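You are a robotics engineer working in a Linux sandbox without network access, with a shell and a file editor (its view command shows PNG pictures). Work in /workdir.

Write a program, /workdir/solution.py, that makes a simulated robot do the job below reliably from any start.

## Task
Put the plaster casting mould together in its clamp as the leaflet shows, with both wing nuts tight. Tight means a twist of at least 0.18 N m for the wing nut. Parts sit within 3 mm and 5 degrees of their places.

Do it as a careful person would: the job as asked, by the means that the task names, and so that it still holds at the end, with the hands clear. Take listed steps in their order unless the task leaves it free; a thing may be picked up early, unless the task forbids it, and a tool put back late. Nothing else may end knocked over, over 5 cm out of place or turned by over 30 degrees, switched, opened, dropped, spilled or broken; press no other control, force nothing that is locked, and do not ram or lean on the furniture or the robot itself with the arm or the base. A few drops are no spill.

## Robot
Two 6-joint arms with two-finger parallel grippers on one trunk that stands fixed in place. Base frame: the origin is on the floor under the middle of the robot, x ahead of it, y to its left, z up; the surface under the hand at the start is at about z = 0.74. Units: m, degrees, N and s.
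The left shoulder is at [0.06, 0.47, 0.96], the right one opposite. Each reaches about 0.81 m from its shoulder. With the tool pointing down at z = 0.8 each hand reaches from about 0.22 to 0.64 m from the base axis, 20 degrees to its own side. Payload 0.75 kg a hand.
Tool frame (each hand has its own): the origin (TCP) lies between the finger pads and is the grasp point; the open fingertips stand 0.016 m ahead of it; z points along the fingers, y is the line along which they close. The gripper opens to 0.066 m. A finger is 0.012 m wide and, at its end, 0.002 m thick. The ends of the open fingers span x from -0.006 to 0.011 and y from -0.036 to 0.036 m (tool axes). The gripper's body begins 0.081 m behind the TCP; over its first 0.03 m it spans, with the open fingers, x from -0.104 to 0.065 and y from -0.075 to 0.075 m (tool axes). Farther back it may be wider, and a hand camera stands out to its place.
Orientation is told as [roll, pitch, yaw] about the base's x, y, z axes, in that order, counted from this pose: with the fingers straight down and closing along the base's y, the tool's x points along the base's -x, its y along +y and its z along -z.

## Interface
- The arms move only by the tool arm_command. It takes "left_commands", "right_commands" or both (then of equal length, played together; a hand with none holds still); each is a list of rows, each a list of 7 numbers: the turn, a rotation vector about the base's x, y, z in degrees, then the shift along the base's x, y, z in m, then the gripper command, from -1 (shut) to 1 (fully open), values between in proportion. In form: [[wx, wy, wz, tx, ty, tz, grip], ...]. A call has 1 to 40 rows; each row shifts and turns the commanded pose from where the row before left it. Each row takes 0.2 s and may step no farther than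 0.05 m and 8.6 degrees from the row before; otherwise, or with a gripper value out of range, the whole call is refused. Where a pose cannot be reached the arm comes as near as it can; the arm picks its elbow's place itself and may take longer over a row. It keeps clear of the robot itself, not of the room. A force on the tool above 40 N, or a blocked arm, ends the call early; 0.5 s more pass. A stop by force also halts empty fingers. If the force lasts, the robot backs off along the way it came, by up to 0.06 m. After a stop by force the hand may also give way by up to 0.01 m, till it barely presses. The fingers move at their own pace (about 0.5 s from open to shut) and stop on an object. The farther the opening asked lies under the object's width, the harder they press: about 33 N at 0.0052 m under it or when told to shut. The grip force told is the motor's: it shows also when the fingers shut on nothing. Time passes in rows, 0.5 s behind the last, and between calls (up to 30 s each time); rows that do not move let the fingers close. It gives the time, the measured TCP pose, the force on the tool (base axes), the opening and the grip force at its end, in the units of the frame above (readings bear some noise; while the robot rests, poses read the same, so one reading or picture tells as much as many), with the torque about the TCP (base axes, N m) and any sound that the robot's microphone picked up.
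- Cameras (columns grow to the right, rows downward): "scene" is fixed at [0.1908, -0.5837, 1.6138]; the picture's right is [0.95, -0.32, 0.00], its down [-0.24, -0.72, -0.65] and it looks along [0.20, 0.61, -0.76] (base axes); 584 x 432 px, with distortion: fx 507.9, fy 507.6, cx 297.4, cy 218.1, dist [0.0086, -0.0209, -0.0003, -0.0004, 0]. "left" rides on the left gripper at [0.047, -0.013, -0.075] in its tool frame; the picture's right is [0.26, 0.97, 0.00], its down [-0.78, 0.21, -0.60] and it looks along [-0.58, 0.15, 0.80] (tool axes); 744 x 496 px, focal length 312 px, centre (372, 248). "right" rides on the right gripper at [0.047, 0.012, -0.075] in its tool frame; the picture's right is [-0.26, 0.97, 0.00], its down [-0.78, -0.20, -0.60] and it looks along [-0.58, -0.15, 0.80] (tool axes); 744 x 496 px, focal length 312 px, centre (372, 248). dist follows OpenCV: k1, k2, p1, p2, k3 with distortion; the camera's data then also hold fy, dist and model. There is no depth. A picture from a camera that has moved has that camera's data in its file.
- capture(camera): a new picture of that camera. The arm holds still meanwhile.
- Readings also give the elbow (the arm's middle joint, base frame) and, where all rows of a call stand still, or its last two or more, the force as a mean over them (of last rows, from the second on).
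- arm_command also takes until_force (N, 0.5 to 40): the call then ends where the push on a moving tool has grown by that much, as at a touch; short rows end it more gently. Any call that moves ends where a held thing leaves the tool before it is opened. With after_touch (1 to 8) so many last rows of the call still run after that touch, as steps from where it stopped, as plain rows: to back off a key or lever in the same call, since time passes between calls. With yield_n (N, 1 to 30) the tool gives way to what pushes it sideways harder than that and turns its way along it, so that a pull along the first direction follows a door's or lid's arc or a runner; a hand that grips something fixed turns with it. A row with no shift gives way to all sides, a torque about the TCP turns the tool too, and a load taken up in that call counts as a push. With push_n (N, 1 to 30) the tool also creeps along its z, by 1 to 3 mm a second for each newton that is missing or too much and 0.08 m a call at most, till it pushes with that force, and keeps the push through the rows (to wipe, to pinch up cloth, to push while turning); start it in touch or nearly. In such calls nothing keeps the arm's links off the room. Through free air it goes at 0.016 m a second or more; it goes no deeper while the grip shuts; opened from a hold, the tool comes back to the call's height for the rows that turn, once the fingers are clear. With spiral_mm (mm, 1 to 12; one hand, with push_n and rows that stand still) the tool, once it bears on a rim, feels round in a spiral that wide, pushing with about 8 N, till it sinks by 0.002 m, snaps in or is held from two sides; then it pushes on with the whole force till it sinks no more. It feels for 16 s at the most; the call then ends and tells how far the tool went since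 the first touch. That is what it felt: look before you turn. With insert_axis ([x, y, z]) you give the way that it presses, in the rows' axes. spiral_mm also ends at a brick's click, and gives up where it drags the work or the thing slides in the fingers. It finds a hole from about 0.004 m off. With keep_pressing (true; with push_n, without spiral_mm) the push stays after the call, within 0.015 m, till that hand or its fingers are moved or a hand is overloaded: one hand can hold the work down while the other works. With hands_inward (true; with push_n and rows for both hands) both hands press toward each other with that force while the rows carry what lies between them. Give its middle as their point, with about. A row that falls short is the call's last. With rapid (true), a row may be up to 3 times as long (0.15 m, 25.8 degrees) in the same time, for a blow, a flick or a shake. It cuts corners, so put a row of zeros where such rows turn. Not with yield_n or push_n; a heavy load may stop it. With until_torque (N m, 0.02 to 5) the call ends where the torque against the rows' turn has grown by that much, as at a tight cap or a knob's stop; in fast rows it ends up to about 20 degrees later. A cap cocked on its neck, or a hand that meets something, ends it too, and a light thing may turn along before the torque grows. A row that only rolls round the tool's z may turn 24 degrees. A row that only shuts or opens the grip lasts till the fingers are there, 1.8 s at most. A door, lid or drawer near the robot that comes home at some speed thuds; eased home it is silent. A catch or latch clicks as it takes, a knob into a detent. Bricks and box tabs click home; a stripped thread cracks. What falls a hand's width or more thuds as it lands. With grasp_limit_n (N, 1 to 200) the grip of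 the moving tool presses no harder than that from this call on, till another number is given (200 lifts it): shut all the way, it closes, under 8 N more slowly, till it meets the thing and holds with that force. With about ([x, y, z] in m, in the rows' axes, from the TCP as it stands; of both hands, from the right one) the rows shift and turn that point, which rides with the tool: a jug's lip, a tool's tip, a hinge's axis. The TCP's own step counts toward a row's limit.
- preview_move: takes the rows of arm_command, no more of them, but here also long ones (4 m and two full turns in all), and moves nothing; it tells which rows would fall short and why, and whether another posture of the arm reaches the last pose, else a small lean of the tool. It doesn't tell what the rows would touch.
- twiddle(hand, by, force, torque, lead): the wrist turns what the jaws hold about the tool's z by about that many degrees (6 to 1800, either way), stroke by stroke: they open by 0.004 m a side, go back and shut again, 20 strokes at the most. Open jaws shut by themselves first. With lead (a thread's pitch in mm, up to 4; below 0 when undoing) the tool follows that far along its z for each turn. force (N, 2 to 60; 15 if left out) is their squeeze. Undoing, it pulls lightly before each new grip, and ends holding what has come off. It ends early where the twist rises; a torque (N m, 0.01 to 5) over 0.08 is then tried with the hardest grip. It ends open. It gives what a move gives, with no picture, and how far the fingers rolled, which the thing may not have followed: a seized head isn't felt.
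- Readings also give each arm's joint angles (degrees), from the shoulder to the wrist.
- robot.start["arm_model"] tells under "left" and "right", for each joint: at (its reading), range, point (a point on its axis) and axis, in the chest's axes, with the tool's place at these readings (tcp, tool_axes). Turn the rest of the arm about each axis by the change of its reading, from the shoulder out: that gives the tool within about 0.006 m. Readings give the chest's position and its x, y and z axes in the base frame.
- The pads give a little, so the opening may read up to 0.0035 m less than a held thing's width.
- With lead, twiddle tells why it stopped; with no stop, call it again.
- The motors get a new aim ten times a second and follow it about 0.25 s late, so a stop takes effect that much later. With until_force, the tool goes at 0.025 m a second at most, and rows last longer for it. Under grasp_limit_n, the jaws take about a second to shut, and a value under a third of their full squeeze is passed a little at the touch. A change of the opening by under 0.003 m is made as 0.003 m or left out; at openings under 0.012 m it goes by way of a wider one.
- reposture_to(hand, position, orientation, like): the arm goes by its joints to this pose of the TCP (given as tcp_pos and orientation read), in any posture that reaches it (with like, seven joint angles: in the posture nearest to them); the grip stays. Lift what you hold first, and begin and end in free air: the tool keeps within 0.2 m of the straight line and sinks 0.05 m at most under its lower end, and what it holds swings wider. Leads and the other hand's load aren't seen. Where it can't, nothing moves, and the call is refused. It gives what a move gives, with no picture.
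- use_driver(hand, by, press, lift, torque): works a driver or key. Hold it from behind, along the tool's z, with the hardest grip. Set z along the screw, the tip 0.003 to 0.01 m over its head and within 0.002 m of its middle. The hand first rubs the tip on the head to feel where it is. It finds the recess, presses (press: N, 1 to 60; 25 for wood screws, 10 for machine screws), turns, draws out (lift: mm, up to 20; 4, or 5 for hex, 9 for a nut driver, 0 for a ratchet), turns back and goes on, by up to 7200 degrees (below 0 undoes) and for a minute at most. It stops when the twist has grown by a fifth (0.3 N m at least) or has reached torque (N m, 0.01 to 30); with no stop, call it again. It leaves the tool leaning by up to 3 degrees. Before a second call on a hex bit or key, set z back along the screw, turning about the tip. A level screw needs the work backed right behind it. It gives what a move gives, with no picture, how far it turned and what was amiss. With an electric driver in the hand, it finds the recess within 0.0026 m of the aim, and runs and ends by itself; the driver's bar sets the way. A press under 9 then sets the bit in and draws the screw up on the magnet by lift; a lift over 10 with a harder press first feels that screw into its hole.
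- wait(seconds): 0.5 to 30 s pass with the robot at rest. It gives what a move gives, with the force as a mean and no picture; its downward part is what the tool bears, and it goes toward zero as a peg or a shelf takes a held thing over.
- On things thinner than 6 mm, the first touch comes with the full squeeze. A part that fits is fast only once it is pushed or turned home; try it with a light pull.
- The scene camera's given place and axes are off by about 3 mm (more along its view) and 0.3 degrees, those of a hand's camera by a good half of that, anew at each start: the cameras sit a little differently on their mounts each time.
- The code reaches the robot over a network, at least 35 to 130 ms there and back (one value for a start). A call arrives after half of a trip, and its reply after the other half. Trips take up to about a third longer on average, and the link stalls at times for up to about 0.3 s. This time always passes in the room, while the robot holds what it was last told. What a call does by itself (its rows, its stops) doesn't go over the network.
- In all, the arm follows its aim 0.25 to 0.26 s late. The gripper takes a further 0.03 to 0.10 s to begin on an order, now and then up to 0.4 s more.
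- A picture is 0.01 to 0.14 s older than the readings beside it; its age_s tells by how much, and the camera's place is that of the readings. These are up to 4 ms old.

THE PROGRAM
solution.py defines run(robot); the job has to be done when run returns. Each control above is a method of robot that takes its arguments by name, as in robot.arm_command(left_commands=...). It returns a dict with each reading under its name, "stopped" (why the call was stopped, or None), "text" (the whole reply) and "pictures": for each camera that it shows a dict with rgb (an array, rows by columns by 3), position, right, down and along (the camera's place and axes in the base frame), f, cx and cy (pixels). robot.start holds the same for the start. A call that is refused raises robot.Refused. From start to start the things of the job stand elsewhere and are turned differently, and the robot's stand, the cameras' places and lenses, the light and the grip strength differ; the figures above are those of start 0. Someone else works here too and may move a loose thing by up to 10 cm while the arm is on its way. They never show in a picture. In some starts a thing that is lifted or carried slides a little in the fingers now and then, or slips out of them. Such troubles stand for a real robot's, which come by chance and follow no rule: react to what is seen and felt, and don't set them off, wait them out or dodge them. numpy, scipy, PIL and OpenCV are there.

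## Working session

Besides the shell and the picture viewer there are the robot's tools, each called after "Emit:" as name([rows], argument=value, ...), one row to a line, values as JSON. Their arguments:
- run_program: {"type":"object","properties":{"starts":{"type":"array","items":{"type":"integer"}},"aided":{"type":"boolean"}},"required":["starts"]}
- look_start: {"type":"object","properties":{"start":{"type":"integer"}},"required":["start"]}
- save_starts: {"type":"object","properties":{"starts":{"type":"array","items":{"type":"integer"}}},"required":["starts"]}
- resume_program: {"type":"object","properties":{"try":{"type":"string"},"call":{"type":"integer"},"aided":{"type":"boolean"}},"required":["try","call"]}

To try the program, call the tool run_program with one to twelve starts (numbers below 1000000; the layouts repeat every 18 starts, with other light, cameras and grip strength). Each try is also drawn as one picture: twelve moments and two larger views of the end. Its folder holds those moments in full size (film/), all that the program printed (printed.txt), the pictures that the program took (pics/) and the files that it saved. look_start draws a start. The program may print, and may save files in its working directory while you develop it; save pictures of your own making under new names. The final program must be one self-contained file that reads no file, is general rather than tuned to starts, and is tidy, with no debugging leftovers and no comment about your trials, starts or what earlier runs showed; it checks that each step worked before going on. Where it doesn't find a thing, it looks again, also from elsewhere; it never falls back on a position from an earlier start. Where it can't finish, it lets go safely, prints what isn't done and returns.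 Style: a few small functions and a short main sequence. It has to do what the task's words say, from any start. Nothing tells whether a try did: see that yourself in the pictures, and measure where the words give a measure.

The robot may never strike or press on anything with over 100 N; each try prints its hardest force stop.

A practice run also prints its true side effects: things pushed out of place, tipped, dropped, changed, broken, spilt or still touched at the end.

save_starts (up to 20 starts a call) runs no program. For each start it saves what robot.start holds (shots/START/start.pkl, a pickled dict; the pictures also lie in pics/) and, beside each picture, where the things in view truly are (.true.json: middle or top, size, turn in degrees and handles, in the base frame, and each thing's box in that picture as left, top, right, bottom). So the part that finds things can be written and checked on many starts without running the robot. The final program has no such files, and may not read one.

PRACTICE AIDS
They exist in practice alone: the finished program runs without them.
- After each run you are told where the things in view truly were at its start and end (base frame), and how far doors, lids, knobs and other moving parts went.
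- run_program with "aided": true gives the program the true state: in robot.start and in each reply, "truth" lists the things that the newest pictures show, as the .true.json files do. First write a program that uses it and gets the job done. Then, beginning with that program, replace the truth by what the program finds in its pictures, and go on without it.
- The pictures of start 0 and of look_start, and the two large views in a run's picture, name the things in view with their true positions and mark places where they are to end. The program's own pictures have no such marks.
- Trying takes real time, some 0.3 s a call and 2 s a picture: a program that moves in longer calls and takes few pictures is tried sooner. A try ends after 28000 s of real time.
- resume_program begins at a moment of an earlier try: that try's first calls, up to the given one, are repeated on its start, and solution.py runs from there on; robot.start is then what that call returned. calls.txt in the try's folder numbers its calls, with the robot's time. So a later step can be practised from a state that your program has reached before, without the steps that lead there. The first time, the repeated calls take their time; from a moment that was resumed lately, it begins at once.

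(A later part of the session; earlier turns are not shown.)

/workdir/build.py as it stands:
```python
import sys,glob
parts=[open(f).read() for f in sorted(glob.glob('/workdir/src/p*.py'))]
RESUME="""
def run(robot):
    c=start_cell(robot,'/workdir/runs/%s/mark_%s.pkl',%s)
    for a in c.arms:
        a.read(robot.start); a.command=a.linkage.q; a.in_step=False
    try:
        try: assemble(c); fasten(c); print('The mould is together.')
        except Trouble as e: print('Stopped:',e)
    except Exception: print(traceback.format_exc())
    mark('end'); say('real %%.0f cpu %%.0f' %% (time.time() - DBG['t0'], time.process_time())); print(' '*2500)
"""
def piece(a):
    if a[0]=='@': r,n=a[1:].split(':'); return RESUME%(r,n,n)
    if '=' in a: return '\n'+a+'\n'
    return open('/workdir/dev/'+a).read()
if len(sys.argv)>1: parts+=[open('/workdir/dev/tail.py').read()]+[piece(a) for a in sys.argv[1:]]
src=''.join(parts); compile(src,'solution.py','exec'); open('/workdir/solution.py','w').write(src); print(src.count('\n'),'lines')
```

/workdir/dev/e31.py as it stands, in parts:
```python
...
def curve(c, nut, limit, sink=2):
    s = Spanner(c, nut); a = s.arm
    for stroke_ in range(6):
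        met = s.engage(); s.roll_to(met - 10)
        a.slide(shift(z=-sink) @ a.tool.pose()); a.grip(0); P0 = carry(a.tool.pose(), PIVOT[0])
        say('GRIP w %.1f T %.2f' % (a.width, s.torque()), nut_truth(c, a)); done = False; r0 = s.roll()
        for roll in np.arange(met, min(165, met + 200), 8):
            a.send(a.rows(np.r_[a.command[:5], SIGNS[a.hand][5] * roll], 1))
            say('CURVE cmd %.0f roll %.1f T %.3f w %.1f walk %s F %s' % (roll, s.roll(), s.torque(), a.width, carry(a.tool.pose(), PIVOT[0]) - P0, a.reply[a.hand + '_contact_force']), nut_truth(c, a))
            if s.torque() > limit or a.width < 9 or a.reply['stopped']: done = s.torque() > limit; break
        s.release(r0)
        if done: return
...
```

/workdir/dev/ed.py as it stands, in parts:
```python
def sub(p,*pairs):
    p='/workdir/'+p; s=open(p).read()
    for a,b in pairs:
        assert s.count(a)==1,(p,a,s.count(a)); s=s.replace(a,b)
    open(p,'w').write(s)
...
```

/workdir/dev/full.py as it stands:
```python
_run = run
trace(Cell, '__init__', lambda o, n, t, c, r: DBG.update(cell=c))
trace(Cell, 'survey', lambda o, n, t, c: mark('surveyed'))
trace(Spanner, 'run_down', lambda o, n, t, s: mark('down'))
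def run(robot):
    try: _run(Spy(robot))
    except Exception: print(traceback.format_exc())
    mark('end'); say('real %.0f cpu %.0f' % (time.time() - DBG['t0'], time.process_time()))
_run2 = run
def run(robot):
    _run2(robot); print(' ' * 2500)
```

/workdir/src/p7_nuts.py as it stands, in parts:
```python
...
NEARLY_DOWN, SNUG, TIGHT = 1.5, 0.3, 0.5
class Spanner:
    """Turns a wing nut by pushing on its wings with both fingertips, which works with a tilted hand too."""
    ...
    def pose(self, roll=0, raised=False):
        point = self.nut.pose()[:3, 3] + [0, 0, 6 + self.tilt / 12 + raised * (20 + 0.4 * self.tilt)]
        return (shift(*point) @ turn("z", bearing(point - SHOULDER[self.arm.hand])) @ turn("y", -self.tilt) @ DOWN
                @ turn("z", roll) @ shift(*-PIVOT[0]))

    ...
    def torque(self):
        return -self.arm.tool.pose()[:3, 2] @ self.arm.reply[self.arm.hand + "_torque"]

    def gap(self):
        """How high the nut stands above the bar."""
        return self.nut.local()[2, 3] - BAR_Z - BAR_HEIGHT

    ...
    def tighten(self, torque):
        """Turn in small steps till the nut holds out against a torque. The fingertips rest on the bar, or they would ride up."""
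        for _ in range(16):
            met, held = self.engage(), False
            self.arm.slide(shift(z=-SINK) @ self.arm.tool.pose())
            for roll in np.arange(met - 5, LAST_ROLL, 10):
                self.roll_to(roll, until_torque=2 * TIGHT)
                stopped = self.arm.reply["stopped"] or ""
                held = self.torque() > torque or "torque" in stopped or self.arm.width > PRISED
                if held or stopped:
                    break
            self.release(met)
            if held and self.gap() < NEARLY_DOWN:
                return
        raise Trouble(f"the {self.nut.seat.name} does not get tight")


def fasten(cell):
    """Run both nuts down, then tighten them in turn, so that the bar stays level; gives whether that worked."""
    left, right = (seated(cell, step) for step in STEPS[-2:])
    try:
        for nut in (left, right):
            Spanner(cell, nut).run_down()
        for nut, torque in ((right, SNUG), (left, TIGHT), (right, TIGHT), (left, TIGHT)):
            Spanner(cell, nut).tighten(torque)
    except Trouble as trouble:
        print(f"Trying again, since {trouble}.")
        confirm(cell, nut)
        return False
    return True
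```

```bash
cd /workdir; grep -h "CURVE\|GRIP\|SPANNER\|STOP" runs/065*/printed.txt | sed "s/'cla'//; s/'win', //g; s/CURVE cmd//; s/ F \[[^]]*\]//" | cut -c1-170
```

```text
[632 1191s] SPANNER right wing nut right tilt 28 gap 1.33
[639 1198s] GRIP w 14.4 T 0.04 [(, 51, -90.0, 0), (-35, 66.0, 0), (135, 32.0, 0)]
[641 1198s]  4 roll 3.1 T 0.107 w 14.0 walk [ 0.1 -0.1  0.5] [(, 51, -90.0, 0), (-35, 58.0, 0), (135, 32.0, 0)]
[643 1199s]  12 roll 11.2 T 0.129 w 2.7 walk [-0.1 -0.9  6.1] [(, 51, -90.0, 0), (-35, 37.0, 0), (135, 32.0, 0)]
[652 1208s] GRIP w 16.0 T 0.05 [(, 51, -90.0, 0), (-35, 37.0, 0), (135, 32.0, 0)]
[654 1209s]  39 roll 37.7 T 0.191 w 16.0 walk [-0.2  0.3  0.5] [(, 51, -90.0, 0), (-35, 27.0, 0), (135, 32.0, 0)]
[656 1210s]  47 roll 45.9 T 0.167 w 16.0 walk [-0.3  0.4  1.2] [(, 51, -90.0, 0), (-35, 19.0, 0), (135, 32.0, 0)]
[657 1212s] STOPPED stopped in row 1 (right hand): the held thing left the tool; the commanded pose is now the measured one
[658 1212s]  55 roll 54.5 T 0.002 w 0.0 walk [ 5.5 -6.5  9. ] [(, 51, -90.0, 0), (-35, 18.0, 0), (135, 32.0, 0)]
[669 1223s] GRIP w 0.0 T 0.08 [(, 51, -90.0, 0), (-35, 1.0, 0), (135, 32.0, 0)]
[671 1224s]  -121 roll -121.6 T 0.064 w 0.0 walk [-0.6  0.2 -0.5] [(, 51, -90.0, 0), (-35, 1.0, 0), (135, 32.0, 0)]
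[682 1234s] GRIP w 0.0 T 0.03 [(, 51, -90.0, 0), (-35, -16.0, 0), (135, 32.0, 0)]
[684 1235s]  -104 roll -104.1 T 0.034 w 0.0 walk [-0.5  0.6 -0. ] [(, 51, -90.0, 0), (-35, -16.0, 0), (135, 32.0, 0)]
[693 1249s] GRIP w 11.7 T 0.08 [(, 51, -90.0, 0), (-35, -10.0, 0), (135, 32.0, 0)]
[695 1250s]  -112 roll -112.6 T 0.138 w 11.7 walk [-0.8  0.2  0.2] [(, 51, -90.0, 0), (-35, -23.0, 0), (135, 32.0, 0)]
[697 1250s]  -104 roll -104.3 T -0.003 w 10.9 walk [-1.5  0.5  0.7] [(, 51, -90.0, 0), (-35, -32.0, 0), (135, 32.0, 0)]
[699 1251s]  -96 roll -96.3 T 0.029 w 0.0 walk [2.  2.5 6.2] [(, 51, -90.0, 0), (-35, -19.0, 0), (135, 32.0, 0)]
[708 1265s] GRIP w 13.7 T -0.01 [(, 51, -90.0, 0), (-35, -34.0, 0), (135, 32.0, 0)]
[710 1265s]  -86 roll -86.3 T 0.173 w 13.7 walk [-0.5  1.1  0.2] [(, 51, -90.0, 0), (-35, -50.0, 0), (135, 32.0, 0)]
[712 1266s]  -78 roll -77.8 T 0.095 w 13.7 walk [-0.8  2.   0.5] [(, 51, -90.0, 0), (-35, -63.0, 0), (135, 32.0, 0)]
[714 1267s]  -70 roll -70.0 T 0.109 w 13.3 walk [-0.6  3.1  1. ] [(, 51, -90.0, 0), (-35, -75.0, 0), (135, 32.0, 0)]
[716 1268s]  -62 roll -61.9 T 0.083 w 12.9 walk [-0.4  3.7  2. ] [(, 51, -90.0, 0), (-35, -84.0, 0), (135, 32.0, 0)]
[718 1269s]  -54 roll -54.1 T 0.124 w 12.1 walk [0.1 4.3 3. ] [(, 51, -90.0, 0), (-35, -92.0, 0), (135, 32.0, 0)]
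[720 1270s]  -46 roll -46.2 T 0.129 w 11.3 walk [0.4 5.  4.6] [(, 51, -90.0, 0), (-35, -98.0, 0), (135, 32.0, 0)]
[722 1271s]  -38 roll -37.7 T 0.076 w 0.0 walk [-0.6  4.4  7.3] [(, 51, -90.0, 0), (-35, -100.0, 0), (135, 32.0, 0)]
[729 1286s] SPANNER left wing nut left tilt 13 gap 1.41
[736 1294s] GRIP w 16.8 T 0.08 [(, 51, -90.0, 0), (-35, -100.0, 0), (135, 28.0, 0)]
[738 1295s]  -30 roll -30.6 T 0.109 w 16.4 walk [0.  0.  0.2] [(, 51, -90.0, 0), (-35, -100.0, 0), (135, 18.0, 0)]
[740 1295s]  -22 roll -22.4 T 0.061 w 16.0 walk [-0.   0.2  0.5] [(, 51, -90.0, 0), (-35, -100.0, 0), (135, 10.0, 0)]
[742 1296s]  -14 roll -14.3 T 0.103 w 15.6 walk [-0.4  0.3  1.5] [(, 51, -90.0, 0), (-35, -100.0, 0), (135, 2.0, 0)]
[744 1297s]  -6 roll -6.4 T 0.108 w 15.6 walk [-0.4  0.4  1.7] [(, 51, -90.0, 0), (-35, -100.0, 0), (135, -5.0, 0)]
[746 1298s]  2 roll 1.6 T 0.062 w 15.2 walk [-0.3  0.4  1.9] [(, 51, -90.0, 0), (-35, -100.0, 0), (135, -13.0, 0)]
[748 1299s]  10 roll 9.7 T 0.076 w 15.2 walk [-0.5  0.7  2. ] [(, 51, -90.0, 0), (-35, -100.0, 0), (135, -21.0, 0)]
[750 1300s]  18 roll 17.4 T 0.107 w 15.2 walk [-0.3  0.7  2.2] [(, 51, -90.0, 0), (-35, -100.0, 0), (135, -29.0, 0)]
[752 1301s]  26 roll 25.4 T 0.141 w 15.2 walk [-0.4  0.9  2.5] [(, 51, -90.0, 0), (-35, -100.0, 0), (135, -37.0, 0)]
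[754 1302s]  34 roll 33.7 T 0.125 w 14.8 walk [-0.3  1.   3.1] [(, 51, -90.0, 0), (-35, -100.0, 0), (135, -45.0, 0)]
[755 1303s] STOPPED stopped in row 1 (left hand): the force on the tool passed its limit at 40 N (the readings are from after the stop); the commanded pose is now the mea
[756 1303s]  42 roll 41.6 T -0.014 w 3.1 walk [-1.1  0.5  9.3] [(, 51, -90.0, 0), (-35, -100.0, 0), (135, -64.0, 0)]
[768 1315s] GRIP w 16.0 T 0.13 [(, 51, -90.0, 0), (-35, -100.0, 0), (135, -65.0, 0)]
[770 1316s]  -112 roll -112.9 T 0.155 w 16.0 walk [-0.   0.1  0.1] [(, 51, -90.0, 0), (-35, -100.0, 0), (135, -76.0, 0)]
[772 1317s]  -104 roll -104.8 T 0.103 w 16.0 walk [0.2 0.3 0.1] [(, 51, -90.0, 0), (-35, -100.0, 0), (135, -84.0, 0)]
[774 1318s]  -96 roll -96.9 T 0.098 w 16.0 walk [0.4 0.4 0.2] [(, 51, -90.0, 0), (-35, -100.0, 0), (135, -93.0, 0)]
[776 1319s]  -88 roll -88.8 T 0.122 w 16.0 walk [0.3 0.5 0.4] [(, 51, -90.0, 0), (-35, -100.0, 0), (135, -102.0, 0)]
[778 1320s]  -80 roll -80.4 T 0.117 w 16.0 walk [0.7 0.4 0.7] [(, 51, -90.0, 0), (-35, -100.0, 0), (135, -111.0, 0)]
[780 1320s]  -72 roll -72.6 T 0.106 w 16.0 walk [0.9 0.4 0.8] [(, 51, -90.0, 0), (-35, -100.0, 0), (135, -120.0, 0)]
[782 1321s]  -64 roll -64.6 T 0.137 w 15.6 walk [0.9 0.4 1.1] [(, 51, -90.0, 0), (-35, -100.0, 0), (135, -128.0, 0)]
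[784 1322s]  -56 roll -56.5 T 0.070 w 15.6 walk [1.1 0.3 1.1] [(, 51, -90.0, 0), (-35, -100.0, 0), (135, -137.0, 0)]
[786 1323s]  -48 roll -48.5 T 0.125 w 15.2 walk [1.3 0.5 1.3] [(, 51, -90.0, 0), (-35, -100.0, 0), (135, -145.0, 0)]
[788 1324s]  -40 roll -40.5 T 0.100 w 15.2 walk [1.5 0.3 1.4] [(, 51, -90.0, 0), (-35, -100.0, 0), (135, -153.0, 0)]
[790 1325s]  -32 roll -32.4 T 0.082 w 14.8 walk [1.5 0.2 1.5] [(, 51, -90.0, 0), (-35, -100.0, 0), (135, -161.0, 0)]
[792 1326s]  -24 roll -24.6 T 0.084 w 14.8 walk [1.5 0.1 1.8] [(, 51, -90.0, 0), (-35, -100.0, 0), (135, -169.0, 0)]
[794 1326s]  -16 roll -16.9 T 0.045 w 14.8 walk [ 1.2 -0.5  2.1] [(, 51, -90.0, 0), (-35, -100.0, 0), (135, -176.0, 0)]
[796 1327s]  -8 roll -8.4 T 0.031 w 14.4 walk [ 0.8 -0.3  2.6] [(, 51, -90.0, 0), (-35, -100.0, 0), (135, 175.0, 0)]
[798 1328s]  -0 roll -0.9 T 0.275 w 7.4 walk [ 1.2 -0.5  6.9] [(, 51, -90.0, 0), (-35, -100.0, 0), (135, 152.0, 0)]
[808 1338s] GRIP w 16.0 T -0.02 [(, 51, -90.0, 0), (-35, -100.0, 0), (135, 153.0, 0)]
[810 1339s]  30 roll 29.8 T 0.095 w 15.6 walk [0.2 0.1 0.3] [(, 51, -90.0, 0), (-35, -100.0, 0), (135, 143.0, 0)]
[812 1340s]  38 roll 37.7 T 0.126 w 15.6 walk [0.3 0.1 0.4] [(, 51, -90.0, 0), (-35, -100.0, 0), (135, 136.0, 0)]
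[814 1341s]  46 roll 45.9 T 0.088 w 15.6 walk [0.3 0.2 0.6] [(, 51, -90.0, 0), (-35, -100.0, 0), (135, 128.0, 0)]
[816 1342s]  54 roll 53.8 T 0.125 w 15.6 walk [0.4 0.3 0.9] [(, 51, -90.0, 0), (-35, -100.0, 0), (135, 121.0, 0)]
[818 1342s]  62 roll 61.9 T 0.125 w 15.6 walk [0.6 0.4 1.1] [(, 51, -90.0, 0), (-35, -100.0, 0), (135, 113.0, 0)]
[820 1343s]  70 roll 69.6 T 0.158 w 15.2 walk [0.6 0.6 1.9] [(, 51, -90.0, 0), (-35, -100.0, 0), (135, 106.0, 0)]
[822 1344s]  78 roll 78.0 T 0.123 w 15.2 walk [0.9 0.6 2.1] [(, 51, -90.0, 0), (-35, -100.0, 0), (135, 98.0, 0)]
[824 1345s]  86 roll 85.6 T 0.082 w 15.2 walk [1.1 0.6 2.2] [(, 51, -90.0, 0), (-35, -100.0, 0), (135, 90.0, 0)]
[826 1346s]  94 roll 93.9 T 0.092 w 15.2 walk [1.4 0.3 2.2] [(, 51, -90.0, 0), (-35, -100.0, 0), (135, 82.0, 0)]
[828 1347s]  102 roll 101.8 T 0.086 w 15.2 walk [1.6 0.2 2.3] [(, 51, -90.0, 0), (-35, -100.0, 0), (135, 74.0, 0)]
[830 1348s]  110 roll 109.7 T 0.081 w 11.3 walk [1.5 1.2 4.9] [(, 51, -90.0, 0), (-35, -100.0, 0), (135, 62.0, 0)]
[832 1348s]  118 roll 117.6 T 0.100 w 11.3 walk [2.2 1.4 5.1] [(, 51, -90.0, 0), (-35, -100.0, 0), (135, 50.0, 0)]
[834 1349s]  126 roll 125.9 T 0.070 w 11.3 walk [2.8 1.6 5.1] [(, 51, -90.0, 0), (-35, -100.0, 0), (135, 37.0, 0)]
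[836 1350s]  134 roll 134.0 T 0.101 w 10.9 walk [3.7 1.2 5.3] [(, 51, -90.0, 0), (-35, -100.0, 0), (135, 25.0, 0)]
[838 1351s]  142 roll 142.0 T 0.075 w 10.5 walk [4.5 0.8 5.5] [(, 51, -90.0, 0), (-35, -100.0, 0), (135, 15.0, 0)]
[840 1352s]  150 roll 150.1 T 0.037 w 9.7 walk [5.4 0.2 5.9] [(, 51, -90.0, 0), (-35, -100.0, 0), (135, 13.0, 0)]
[842 1353s]  158 roll 157.6 T 0.077 w 5.9 walk [ 5.7 -2.2  6.7] [(, 51, -90.0, 0), (-35, -100.0, 0), (135, -10.0, 0)]
[851 1364s] GRIP w 16.0 T 0.09 [(, 51, -90.0, 0), (-35, -100.0, 0), (135, -10.0, 0)]
[853 1365s]  13 roll 11.7 T 0.156 w 16.0 walk [0.2 0.1 0.2] [(, 51, -90.0, 0), (-35, -100.0, 0), (135, -19.0, 0)]
[855 1366s]  21 roll 20.1 T 0.145 w 16.0 walk [0.3 0.1 0.5] [(, 51, -90.0, 0), (-35, -100.0, 0), (135, -26.0, 0)]
[857 1367s]  29 roll 28.0 T 0.160 w 16.0 walk [0.4 0.  0.6] [(, 51, -90.0, 0), (-35, -100.0, 0), (135, -32.0, 0)]
[859 1368s]  37 roll 35.6 T 0.205 w 16.0 walk [ 0.5 -0.   0.9] [(, 51, -90.0, 0), (-35, -100.0, 0), (135, -39.0, 0)]
[861 1369s]  45 roll 43.6 T 0.179 w 16.0 walk [0.6 0.1 1.1] [(, 51, -90.0, 0), (-35, -100.0, 0), (135, -46.0, 0)]
[863 1370s]  53 roll 51.5 T 0.241 w 16.0 walk [0.7 0.3 1.5] [(, 51, -90.0, 0), (-35, -100.0, 0), (135, -53.0, 0)]
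[865 1370s]  61 roll 59.8 T 0.292 w 16.0 walk [0.8 0.3 1.7] [(, 51, -90.0, 0), (-35, -100.0, 0), (135, -60.0, 0)]
[867 1371s]  69 roll 67.4 T 0.254 w 16.0 walk [0.8 0.2 1.8] [(, 51, -90.0, 1), (-35, -100.0, 0), (135, -67.0, 0)]
[869 1372s]  77 roll 75.3 T 0.338 w 16.0 walk [1.  0.3 1.8] [(, 51, -89.0, 1), (-35, -100.0, 0), (135, -75.0, 0)]
[871 1373s]  85 roll 83.4 T 0.402 w 16.0 walk [1.1 0.4 2. ] [(, 51, -89.0, 1), (-35, -100.0, 0), (135, -83.0, 0)]
[873 1374s]  93 roll 91.3 T 0.405 w 16.0 walk [1.1 0.3 2. ] [(, 51, -89.0, 1), (-35, -100.0, 0), (135, -91.0, 0)]
[875 1375s]  101 roll 99.0 T 0.516 w 16.0 walk [1.1 0.6 2.1] [(, 51, -89.0, 1), (-35, -100.0, 0), (135, -98.0, 0)]
[882 1389s] SPANNER right wing nut right tilt 28 gap 0.75
[892 1399s] GRIP w 16.4 T 0.06 [(, 51, -89.0, 1), (-35, -103.0, 0), (135, -99.0, 0)]
[894 1400s]  -9 roll -9.4 T 0.169 w 16.0 walk [ 0.7 -0.1  0.6] [(, 51, -90.0, 1), (-35, -110.0, 0), (135, -99.0, 0)]
[896 1401s]  -1 roll -1.8 T 0.230 w 15.6 walk [ 1.2 -0.1  1.2] [(, 51, -90.0, 1), (-35, -115.0, 0), (135, -99.0, 0)]
[898 1402s]  7 roll 6.6 T 0.280 w 15.2 walk [ 1.7 -0.7  1.2] [(, 51, -90.0, 1), (-35, -120.0, 0), (135, -99.0, 0)]
[900 1402s]  15 roll 14.1 T 0.261 w 15.2 walk [ 1.8 -1.1  1.7] [(, 51, -90.0, 1), (-35, -125.0, 0), (135, -99.0, 0)]
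[902 1403s]  23 roll 22.4 T 0.330 w 15.2 walk [ 2.3 -1.5  2.2] [(, 51, -90.0, 0), (-35, -130.0, 0), (135, -99.0, 0)]
[904 1404s]  31 roll 30.4 T 0.275 w 15.6 walk [ 2.8 -1.9  2.5] [(, 51, -90.0, 0), (-35, -135.0, 0), (135, -99.0, 0)]
[906 1405s]  39 roll 38.5 T 0.258 w 15.6 walk [ 2.5 -2.7  2.6] [(, 51, -90.0, 0), (-35, -137.0, 0), (135, -99.0, 0)]
[908 1406s]  47 roll 46.6 T 0.192 w 12.1 walk [ 3.9 -4.4  4.8] [(, 51, -90.0, 0), (-35, -140.0, 0), (135, -99.0, 0)]
[910 1407s]  55 roll 54.4 T 0.340 w 12.1 walk [ 3.7 -4.9  4.6] [(, 51, -90.0, 0), (-35, -146.0, 0), (135, -99.0, 0)]
[912 1408s]  63 roll 62.0 T 0.424 w 12.1 walk [ 3.  -5.5  4.2] [(, 51, -90.0, 0), (-35, -154.0, 0), (135, -99.0, 0)]
[914 1409s]  71 roll 70.2 T 0.433 w 12.1 walk [ 2.2 -5.8  4.1] [(, 51, -90.0, 0), (-35, -163.0, 0), (135, -99.0, 0)]
[916 1410s]  79 roll 78.3 T 0.404 w 12.1 walk [ 1.4 -5.9  3.9] [(, 51, -90.0, 0), (-35, -173.0, 0), (135, -99.0, 0)]
[918 1410s]  87 roll 86.0 T 0.428 w 12.1 walk [ 0.7 -5.8  3.7] [(, 51, -90.0, 0), (-35, 177.0, 0), (135, -99.0, 0)]
[920 1411s]  95 roll 94.1 T 0.403 w 11.7 walk [ 0.  -5.6  3.6] [(, 51, -90.0, 0), (-35, 167.0, 0), (135, -99.0, 0)]
[922 1412s]  103 roll 102.1 T 0.384 w 11.7 walk [-0.8 -5.3  3.8] [(, 51, -90.0, 0), (-35, 158.0, 0), (135, -99.0, 0)]
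[924 1413s]  111 roll 110.5 T 0.411 w 11.7 walk [-1.4 -4.4  3.5] [(, 51, -90.0, 0), (-35, 149.0, 0), (135, -99.0, 0)]
[926 1414s]  119 roll 118.2 T 0.409 w 11.3 walk [-1.8 -3.8  3.6] [(, 51, -90.0, 0), (-35, 140.0, 0), (135, -99.0, 0)]
[928 1415s]  127 roll 126.1 T 0.377 w 11.3 walk [-2.2 -3.1  3.3] [(, 51, -90.0, 0), (-35, 132.0, 0), (135, -99.0, 0)]
[930 1416s]  135 roll 134.3 T 0.416 w 11.3 walk [-2.4 -2.6  3.7] [(, 51, -90.0, 0), (-35, 123.0, 0), (135, -99.0, 0)]
[932 1416s]  143 roll 142.4 T 0.423 w 10.9 walk [-2.2 -1.9  4.1] [(, 51, -90.0, 0), (-35, 114.0, 0), (135, -99.0, 0)]
[934 1417s]  151 roll 150.2 T 0.439 w 10.9 walk [-2.1 -1.2  4.7] [(, 51, -90.0, 0), (-35, 105.0, 0), (135, -99.0, 0)]
[936 1418s]  159 roll 158.1 T 0.432 w 10.9 walk [-2.  -0.6  5. ] [(, 51, -90.0, 0), (-35, 96.0, 0), (135, -99.0, 0)]
[950 1432s] GRIP w 16.4 T 0.01 [(, 51, -90.0, 0), (-35, 87.0, 0), (135, -101.0, 0)]
[952 1433s]  -25 roll -26.5 T 0.388 w 16.0 walk [0.  0.6 0.6] [(, 51, -90.0, 0), (-35, 81.0, 0), (135, -101.0, 0)]
[954 1434s]  -17 roll -18.1 T 0.353 w 15.2 walk [0.1 0.9 1.4] [(, 51, -90.0, 0), (-35, 75.0, 0), (135, -101.0, 0)]
[956 1434s]  -9 roll -10.6 T 0.410 w 14.8 walk [0.4 1.2 1.9] [(, 51, -90.0, 0), (-35, 70.0, 0), (135, -101.0, 0)]
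[958 1436s]  -1 roll -2.5 T 0.409 w 14.4 walk [0.8 1.3 2.4] [(, 51, -90.0, 0), (-35, 64.0, 0), (135, -101.0, 0)]
[960 1436s]  7 roll 5.1 T 0.480 w 14.4 walk [1.  1.4 3. ] [(, 51, -90.0, 0), (-35, 59.0, 0), (135, -101.0, 0)]
[962 1437s]  15 roll 13.7 T 0.384 w 14.4 walk [1.4 1.3 3.1] [(, 51, -90.0, 0), (-35, 54.0, 0), (135, -101.0, 0)]
[964 1438s]  23 roll 21.7 T 0.397 w 14.8 walk [2.2 1.3 3.8] [(, 51, -90.0, 0), (-35, 50.0, 0), (135, -101.0, 0)]
[966 1439s]  31 roll 29.7 T 0.401 w 15.2 walk [2.6 1.2 4. ] [(, 51, -90.0, 0), (-35, 47.0, 0), (135, -101.0, 0)]
[968 1440s]  39 roll 38.1 T 0.200 w 13.7 walk [4.7 0.2 5.4] [(, 51, -90.0, 0), (-35, 44.0, 0), (135, -101.0, 0)]
[970 1441s]  47 roll 45.2 T 0.466 w 12.5 walk [ 5.3 -1.   5.9] [(, 51, -90.0, 0), (-35, 41.0, 0), (135, -101.0, 0)]
[972 1442s]  55 roll 53.2 T 0.635 w 12.5 walk [ 5.2 -1.6  5.6] [(, 51, -90.0, 0), (-35, 36.0, 0), (135, -101.0, 0)]
[973 1442s] STOPPED stopped in row 2 (right hand): the force on the tool passed its limit at 51 N (the readings are from after the stop); the commanded pose is now the me
[980 1457s] SPANNER left wing nut left tilt 13 gap -0.61
[987 1465s] GRIP w 16.4 T 0.36 [(, 51, -90.0, 0), (-35, 35.0, 0), (135, -101.0, 0)]
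[989 1466s]  -76 roll -76.9 T 0.216 w 11.7 walk [2.7 5.3 2.8] [(, 51, -90.0, 0), (-35, 35.0, 0), (135, -101.0, 0)]
[991 1467s]  -68 roll -69.5 T 0.652 w 12.5 walk [2.7 4.7 2.8] [(, 51, -90.0, 0), (-35, 35.0, 0), (135, -101.0, 0)]
```

```bash
cd /workdir/dev; cat ed.py; python - <<'EOF'
from ed import *
sub('src/p7_nuts.py',
('''        """Turn in small steps till the nut holds out against a torque. The fingertips rest on the bar, or they would ride up."""
''','''        """Turn in small steps till the nut holds out against a torque; gives whether it did so from the start.

        The fingertips rest on the bar, or they would ride up.
        """
        wings = self.nut.pose()[:3, 1]
'''),
('''            if held and self.gap() < NEARLY_DOWN:
                return
''','''            if held and self.gap() < NEARLY_DOWN:
                return abs(wings @ self.nut.pose()[:3, 1]) > 0.96
'''),
('''    """Run both nuts down, then tighten them in turn, so that the bar stays level; gives whether that worked."""''',
 '''    """Run both nuts down, then tighten them in turn till neither gives any more; gives whether that worked."""'''),
('''        for nut, torque in ((right, SNUG), (left, TIGHT), (right, TIGHT), (left, TIGHT)):
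            Spanner(cell, nut).tighten(torque)
''','''        Spanner(cell, nut).tighten(SNUG)
        firm = []
        for nut in (left, right) * 4:
            firm.append(Spanner(cell, nut).tighten(TIGHT))
            if len(firm) > 2 and all(firm[-2:]):
                break
'''))
EOF
cd ..; python build.py full.py
```

```text
def sub(p,*pairs):
    p='/workdir/'+p; s=open(p).read()
    for a,b in pairs:
        assert s.count(a)==1,(p,a,s.count(a)); s=s.replace(a,b)
    open(p,'w').write(s)
def cut(p,a,b,new):
    p='/workdir/'+p; s=open(p).read(); i=s.index(a); j=s.index(b,i) if b else len(s); open(p,'w').write(s[:i]+new+s[j:])
1992 lines
```

Emit:
run_program(starts=[110,111,112,113,114,115,116,117,118,119,120,121], aided=true)

```text
start 110: the program ran to its end; ended at 1295 s after 773 calls; force stops 0; side effects: none; picture: runs/066_start110/film.png
truly, at the start (base frame, m): mould foot middle [0.427, 0.229, 0.754], turned -1.0 degrees; mould side middle [0.544, -0.203, 0.775], turned 157.0 degrees; mould side middle [0.464, -0.331, 0.775], turned 127.0 degrees; mould side middle [0.635, 0.075, 0.775], turned -61.0 degrees; mould side middle [0.626, -0.325, 0.775], turned -74.0 degrees; pouring collar middle [0.468, 0.42, 0.751], turned -178.0 degrees; clamp bar middle [0.72, 0.291, 0.746], turned -12.0 degrees; wing nut middle [0.433, -0.213, 0.75], turned -40.0 degrees; wing nut middle [0.298, -0.268, 0.75], turned -61.0 degrees
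truly, at the end (base frame, m): mould foot middle [0.486, 0.0, 0.772], turned -90.0 degrees; mould side middle [0.486, 0.031, 0.807], turned 180.0 degrees; mould side middle [0.455, 0.0, 0.807], turned -91.0 degrees; mould side middle [0.486, -0.03, 0.807], turned 0.0 degrees; pouring collar middle [0.485, 0.001, 0.847], turned 0.0 degrees; clamp bar middle [0.485, 0.001, 0.864], turned -91.0 degrees; wing nut middle [0.485, 0.085, 0.88], turned 22.0 degrees; wing nut middle [0.485, -0.085, 0.88], turned -24.0 degrees

start 111: the program ran to its end; ended at 1486 s after 915 calls; force stops 0; side effects: none; picture: runs/066_start111/film.png
truly, at the start (base frame, m): mould foot middle [0.502, 0.153, 0.754], turned -168.0 degrees; mould side middle [0.383, -0.015, 0.775], turned -22.0 degrees; mould side middle [0.393, -0.311, 0.775], turned 148.0 degrees; mould side middle [0.682, -0.22, 0.775], turned 38.0 degrees; mould side middle [0.5, -0.306, 0.775], turned -57.0 degrees; pouring collar middle [0.547, 0.311, 0.751], turned -115.0 degrees; clamp bar middle [0.67, 0.225, 0.746], turned 88.0 degrees; wing nut middle [0.709, -0.348, 0.75], turned 34.0 degrees; wing nut middle [0.609, -0.487, 0.75], turned -32.0 degrees
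truly, at the end (base frame, m): mould foot middle [0.535, -0.049, 0.772], turned 180.0 degrees; mould side middle [0.536, -0.079, 0.807], turned 0.0 degrees; mould side middle [0.566, -0.049, 0.807], turned 90.0 degrees; mould side middle [0.506, -0.049, 0.807], turned -90.0 degrees; mould side middle [0.536, -0.018, 0.807], turned 180.0 degrees; pouring collar middle [0.536, -0.048, 0.847], turned 180.0 degrees; clamp bar middle [0.535, -0.049, 0.864], turned -91.0 degrees; wing nut middle [0.535, -0.135, 0.88], turned -73.0 degrees; wing nut middle [0.535, 0.035, 0.88], turned 45.0 degrees

start 112: the program ran to its end; ended at 1587 s after 1044 calls; force stops 0; side effects: none; picture: runs/066_start112/film.png
truly, at the start (base frame, m): mould foot middle [0.351, 0.371, 0.754], turned -149.0 degrees; mould side middle [0.571, -0.103, 0.775], turned 55.0 degrees; mould side middle [0.397, 0.222, 0.775], turned -6.0 degrees; mould side middle [0.486, 0.025, 0.775], turned 168.0 degrees; mould side middle [0.385, -0.091, 0.775], turned 62.0 degrees; pouring collar middle [0.39, 0.63, 0.751], turned -61.0 degrees; clamp bar middle [0.683, 0.358, 0.746], turned 83.0 degrees; wing nut middle [0.692, 0.111, 0.75], turned 162.0 degrees; wing nut middle [0.405, 0.107, 0.75], turned 135.0 degrees
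truly, at the end (base frame, m): mould foot middle [0.535, 0.25, 0.772], turned -180.0 degrees; mould side middle [0.505, 0.249, 0.807], turned -90.0 degrees; mould side middle [0.536, 0.28, 0.807], turned -180.0 degrees; mould side middle [0.566, 0.249, 0.807], turned 90.0 degrees; mould side middle [0.536, 0.219, 0.807], turned 0.0 degrees; pouring collar middle [0.536, 0.249, 0.847], turned 0.0 degrees; clamp bar middle [0.534, 0.251, 0.864], turned 90.0 degrees; wing nut middle [0.535, 0.165, 0.88], turned -4.0 degrees; wing nut middle [0.535, 0.335, 0.88], turned -86.0 degrees

start 113: the program ran to its end; ended at 1239 s after 726 calls; force stops 1, the hardest at 40 N; side effects: none; picture: runs/066_start113/film.png
truly, at the start (base frame, m): mould foot middle [0.373, 0.192, 0.754], turned 62.0 degrees; mould side middle [0.619, -0.093, 0.775], turned 75.0 degrees; mould side middle [0.476, -0.407, 0.775], turned -112.0 degrees; mould side middle [0.321, -0.018, 0.775], turned -132.0 degrees; mould side middle [0.559, -0.326, 0.775], turned 90.0 degrees; pouring collar middle [0.334, 0.444, 0.751], turned 114.0 degrees; clamp bar middle [0.58, 0.334, 0.746], turned -43.0 degrees; wing nut middle [0.372, -0.216, 0.75], turned -89.0 degrees; wing nut middle [0.45, -0.195, 0.75], turned 96.0 degrees
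truly, at the end (base frame, m): mould foot middle [0.486, 0.0, 0.772], turned 0.0 degrees; mould side middle [0.456, 0.001, 0.807], turned -90.0 degrees; mould side middle [0.486, 0.031, 0.807], turned -180.0 degrees; mould side middle [0.486, -0.03, 0.807], turned 0.0 degrees; pouring collar middle [0.486, 0.001, 0.847], turned -90.0 degrees; clamp bar middle [0.485, 0.001, 0.864], turned -91.0 degrees; wing nut middle [0.485, -0.085, 0.88], turned -175.0 degrees; wing nut middle [0.485, 0.085, 0.88], turned -158.0 degrees

start 114: the program ran to its end; ended at 1295 s after 782 calls; force stops 1, the hardest at 40 N; side effects: none; picture: runs/066_start114/film.png
truly, at the start (base frame, m): mould foot middle [0.338, 0.238, 0.754], turned 84.0 degrees; mould side middle [0.517, -0.194, 0.775], turned 62.0 degrees; mould side middle [0.576, -0.311, 0.775], turned 154.0 degrees; mould side middle [0.667, -0.062, 0.775], turned -100.0 degrees; mould side middle [0.334, -0.271, 0.775], turned -12.0 degrees; pouring collar middle [0.443, 0.43, 0.751], turned 149.0 degrees; clamp bar middle [0.659, 0.129, 0.746], turned 91.0 degrees; wing nut middle [0.396, -0.153, 0.75], turned -3.0 degrees; wing nut middle [0.316, -0.057, 0.75], turned -174.0 degrees
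truly, at the end (base frame, m): mould foot middle [0.486, 0.001, 0.772], turned 0.0 degrees; mould side middle [0.516, 0.001, 0.807], turned 90.0 degrees; mould side middle [0.486, -0.03, 0.807], turned 0.0 degrees; mould side middle [0.456, 0.001, 0.807], turned -90.0 degrees; mould side middle [0.486, 0.032, 0.807], turned 180.0 degrees; pouring collar middle [0.485, 0.001, 0.847], turned 0.0 degrees; clamp bar middle [0.485, 0.001, 0.864], turned 90.0 degrees; wing nut middle [0.485, -0.085, 0.88], turned 108.0 degrees; wing nut middle [0.485, 0.085, 0.88], turned -134.0 degrees

start 115: the program ran to its end; ended at 831 s after 335 calls; force stops 0; side effects: none; picture: runs/066_start115/film.png
truly, at the start (base frame, m): mould foot middle [0.38, 0.238, 0.754], turned -66.0 degrees; mould side middle [0.527, -0.052, 0.775], turned -26.0 degrees; mould side middle [0.435, -0.245, 0.775], turned -134.0 degrees; mould side middle [0.541, -0.302, 0.775], turned -113.0 degrees; mould side middle [0.523, -0.153, 0.775], turned 109.0 degrees; pouring collar middle [0.527, 0.418, 0.751], turned -25.0 degrees; clamp bar middle [0.726, 0.434, 0.746], turned 58.0 degrees; wing nut middle [0.314, -0.046, 0.75], turned -65.0 degrees; wing nut middle [0.465, 0.099, 0.75], turned 22.0 degrees
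truly, at the end (base frame, m): mould foot middle [0.585, 0.1, 0.772], turned 180.0 degrees; mould side middle [0.461, -0.039, 0.751], turned -9.0 degrees; mould side middle [0.586, 0.131, 0.807], turned 180.0 degrees; mould side middle [0.585, 0.071, 0.807], turned 0.0 degrees; mould side middle [0.616, 0.1, 0.807], turned 90.0 degrees; pouring collar middle [0.527, 0.418, 0.751], turned -25.0 degrees; clamp bar middle [0.726, 0.434, 0.746], turned 58.0 degrees; wing nut middle [0.314, -0.046, 0.75], turned -65.0 degrees; wing nut middle [0.465, 0.099, 0.75], turned 22.0 degrees

start 116: the program ran to its end; ended at 1626 s after 936 calls; force stops 0; side effects: none; picture: runs/066_start116/film.png
truly, at the start (base frame, m): mould foot middle [0.36, -0.131, 0.754], turned 132.0 degrees; mould side middle [0.608, -0.47, 0.775], turned -87.0 degrees; mould side middle [0.486, -0.381, 0.775], turned -140.0 degrees; mould side middle [0.679, -0.237, 0.775], turned 89.0 degrees; mould side middle [0.317, -0.313, 0.775], turned 153.0 degrees; pouring collar middle [0.445, 0.29, 0.751], turned -69.0 degrees; clamp bar middle [0.664, 0.297, 0.746], turned -163.0 degrees; wing nut middle [0.372, -0.409, 0.75], turned 32.0 degrees; wing nut middle [0.492, -0.271, 0.75], turned -156.0 degrees
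truly, at the end (base frame, m): mould foot middle [0.535, -0.049, 0.772], turned -90.0 degrees; mould side middle [0.536, -0.019, 0.807], turned 180.0 degrees; mould side middle [0.505, -0.05, 0.807], turned -90.0 degrees; mould side middle [0.535, -0.08, 0.807], turned 0.0 degrees; pouring collar middle [0.536, -0.05, 0.847], turned -1.0 degrees; clamp bar middle [0.535, -0.049, 0.864], turned -90.0 degrees; wing nut middle [0.535, -0.135, 0.88], turned -46.0 degrees; wing nut middle [0.535, 0.035, 0.88], turned 161.0 degrees

start 117: the program ran to its end; ended at 1318 s after 826 calls; force stops 0; side effects: none; picture: runs/066_start117/film.png
truly, at the start (base frame, m): mould foot middle [0.341, 0.043, 0.754], turned 2.0 degrees; mould side middle [0.352, -0.139, 0.775], turned 28.0 degrees; mould side middle [0.419, -0.396, 0.775], turned 16.0 degrees; mould side middle [0.395, -0.333, 0.775], turned 0.0 degrees; mould side middle [0.583, -0.178, 0.775], turned 83.0 degrees; pouring collar middle [0.368, 0.212, 0.751], turned -16.0 degrees; clamp bar middle [0.627, 0.239, 0.746], turned 48.0 degrees; wing nut middle [0.592, -0.347, 0.75], turned -160.0 degrees; wing nut middle [0.589, -0.409, 0.75], turned -126.0 degrees
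truly, at the end (base frame, m): mould foot middle [0.486, -0.099, 0.772], turned 0.0 degrees; mould side middle [0.487, -0.069, 0.807], turned -180.0 degrees; mould side middle [0.487, -0.13, 0.807], turned 0.0 degrees; mould side middle [0.457, -0.1, 0.807], turned -90.0 degrees; mould side middle [0.517, -0.099, 0.807], turned 90.0 degrees; pouring collar middle [0.487, -0.1, 0.847], turned 90.0 degrees; clamp bar middle [0.486, -0.099, 0.864], turned -90.0 degrees; wing nut middle [0.485, -0.185, 0.88], turned 108.0 degrees; wing nut middle [0.485, -0.015, 0.88], turned -58.0 degrees

start 118: the program ran to its end; ended at 1341 s after 763 calls; force stops 0; side effects: none; picture: runs/066_start118/film.png
truly, at the start (base frame, m): mould foot middle [0.395, 0.313, 0.754], turned 6.0 degrees; mould side middle [0.518, -0.118, 0.775], turned 153.0 degrees; mould side middle [0.319, -0.031, 0.775], turned -29.0 degrees; mould side middle [0.625, 0.01, 0.775], turned 161.0 degrees; mould side middle [0.547, -0.284, 0.775], turned 32.0 degrees; pouring collar middle [0.409, 0.492, 0.751], turned 150.0 degrees; clamp bar middle [0.619, 0.442, 0.746], turned 97.0 degrees; wing nut middle [0.473, -0.221, 0.75], turned 94.0 degrees; wing nut middle [0.59, 0.094, 0.75], turned 59.0 degrees
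truly, at the end (base frame, m): mould foot middle [0.485, 0.1, 0.772], turned 0.0 degrees; mould side middle [0.486, 0.131, 0.807], turned -180.0 degrees; mould side middle [0.486, 0.069, 0.807], turned 0.0 degrees; mould side middle [0.456, 0.1, 0.807], turned -90.0 degrees; pouring collar middle [0.486, 0.1, 0.847], turned 0.0 degrees; clamp bar middle [0.484, 0.101, 0.864], turned 90.0 degrees; wing nut middle [0.485, 0.015, 0.881], turned 43.0 degrees; wing nut middle [0.485, 0.185, 0.879], turned 164.0 degrees

start 119: the program ran to its end; ended at 1304 s after 795 calls; force stops 1, the hardest at 40 N; side effects: none; picture: runs/066_start119/film.png
truly, at the start (base frame, m): mould foot middle [0.326, 0.183, 0.754], turned -106.0 degrees; mould side middle [0.631, 0.004, 0.775], turned -96.0 degrees; mould side middle [0.583, -0.142, 0.775], turned -143.0 degrees; mould side middle [0.445, -0.204, 0.775], turned -74.0 degrees; mould side middle [0.594, -0.379, 0.775], turned 8.0 degrees; pouring collar middle [0.439, 0.437, 0.751], turned -12.0 degrees; clamp bar middle [0.608, 0.222, 0.746], turned -82.0 degrees; wing nut middle [0.467, -0.328, 0.75], turned 1.0 degrees; wing nut middle [0.38, -0.196, 0.75], turned 70.0 degrees
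truly, at the end (base frame, m): mould foot middle [0.486, 0.0, 0.772], turned -180.0 degrees; mould side middle [0.487, 0.03, 0.807], turned -180.0 degrees; mould side middle [0.456, 0.0, 0.807], turned -90.0 degrees; mould side middle [0.517, 0.0, 0.807], turned 90.0 degrees; mould side middle [0.486, -0.031, 0.807], turned 0.0 degrees; pouring collar middle [0.486, 0.0, 0.847], turned 180.0 degrees; clamp bar middle [0.486, 0.001, 0.864], turned -90.0 degrees; wing nut middle [0.485, 0.085, 0.88], turned 60.0 degrees; wing nut middle [0.485, -0.085, 0.88], turned -110.0 degrees

start 120: the program ran to its end; ended at 1710 s after 922 calls; force stops 1, the hardest at 40 N; side effects: none; picture: runs/066_start120/film.png
truly, at the start (base frame, m): mould foot middle [0.393, 0.135, 0.754], turned -93.0 degrees; mould side middle [0.402, -0.267, 0.775], turned -141.0 degrees; mould side middle [0.329, -0.181, 0.775], turned 179.0 degrees; mould side middle [0.509, -0.277, 0.775], turned -68.0 degrees; mould side middle [0.72, -0.341, 0.775], turned -98.0 degrees; pouring collar middle [0.35, 0.292, 0.751], turned 39.0 degrees; clamp bar middle [0.613, 0.225, 0.746], turned -77.0 degrees; wing nut middle [0.444, -0.403, 0.75], turned 63.0 degrees; wing nut middle [0.42, 0.024, 0.75], turned -5.0 degrees
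truly, at the end (base frame, m): mould foot middle [0.535, -0.05, 0.772], turned 180.0 degrees; mould side middle [0.566, -0.05, 0.807], turned 90.0 degrees; mould side middle [0.536, -0.08, 0.807], turned 0.0 degrees; mould side middle [0.536, -0.02, 0.807], turned -180.0 degrees; mould side middle [0.506, -0.05, 0.807], turned -90.0 degrees; pouring collar middle [0.536, -0.051, 0.847], turned -180.0 degrees; clamp bar middle [0.536, -0.049, 0.864], turned -90.0 degrees; wing nut middle [0.535, 0.035, 0.88], turned 43.0 degrees; wing nut middle [0.535, -0.135, 0.88], turned 177.0 degrees

start 121: the program ran to its end; ended at 1661 s after 1033 calls; force stops 1, the hardest at 40 N; side effects: none; picture: runs/066_start121/film.png
truly, at the start (base frame, m): mould foot middle [0.465, 0.308, 0.754], turned 86.0 degrees; mould side middle [0.612, -0.021, 0.775], turned -155.0 degrees; mould side middle [0.333, -0.088, 0.775], turned 129.0 degrees; mould side middle [0.473, -0.051, 0.775], turned -49.0 degrees; mould side middle [0.515, -0.15, 0.775], turned -174.0 degrees; pouring collar middle [0.567, 0.566, 0.751], turned 99.0 degrees; clamp bar middle [0.725, 0.395, 0.746], turned -12.0 degrees; wing nut middle [0.26, -0.132, 0.75], turned -111.0 degrees; wing nut middle [0.625, -0.249, 0.75], turned 164.0 degrees
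truly, at the end (base frame, m): mould foot middle [0.485, 0.1, 0.772], turned 90.0 degrees; mould side middle [0.455, 0.099, 0.807], turned -90.0 degrees; mould side middle [0.516, 0.099, 0.807], turned 90.0 degrees; mould side middle [0.486, 0.129, 0.807], turned -180.0 degrees; mould side middle [0.486, 0.069, 0.807], turned 0.0 degrees; pouring collar middle [0.486, 0.099, 0.847], turned 0.0 degrees; clamp bar middle [0.485, 0.101, 0.864], turned -91.0 degrees; wing nut middle [0.485, 0.015, 0.88], turned 51.0 degrees; wing nut middle [0.485, 0.185, 0.88], turned -131.0 degrees
```

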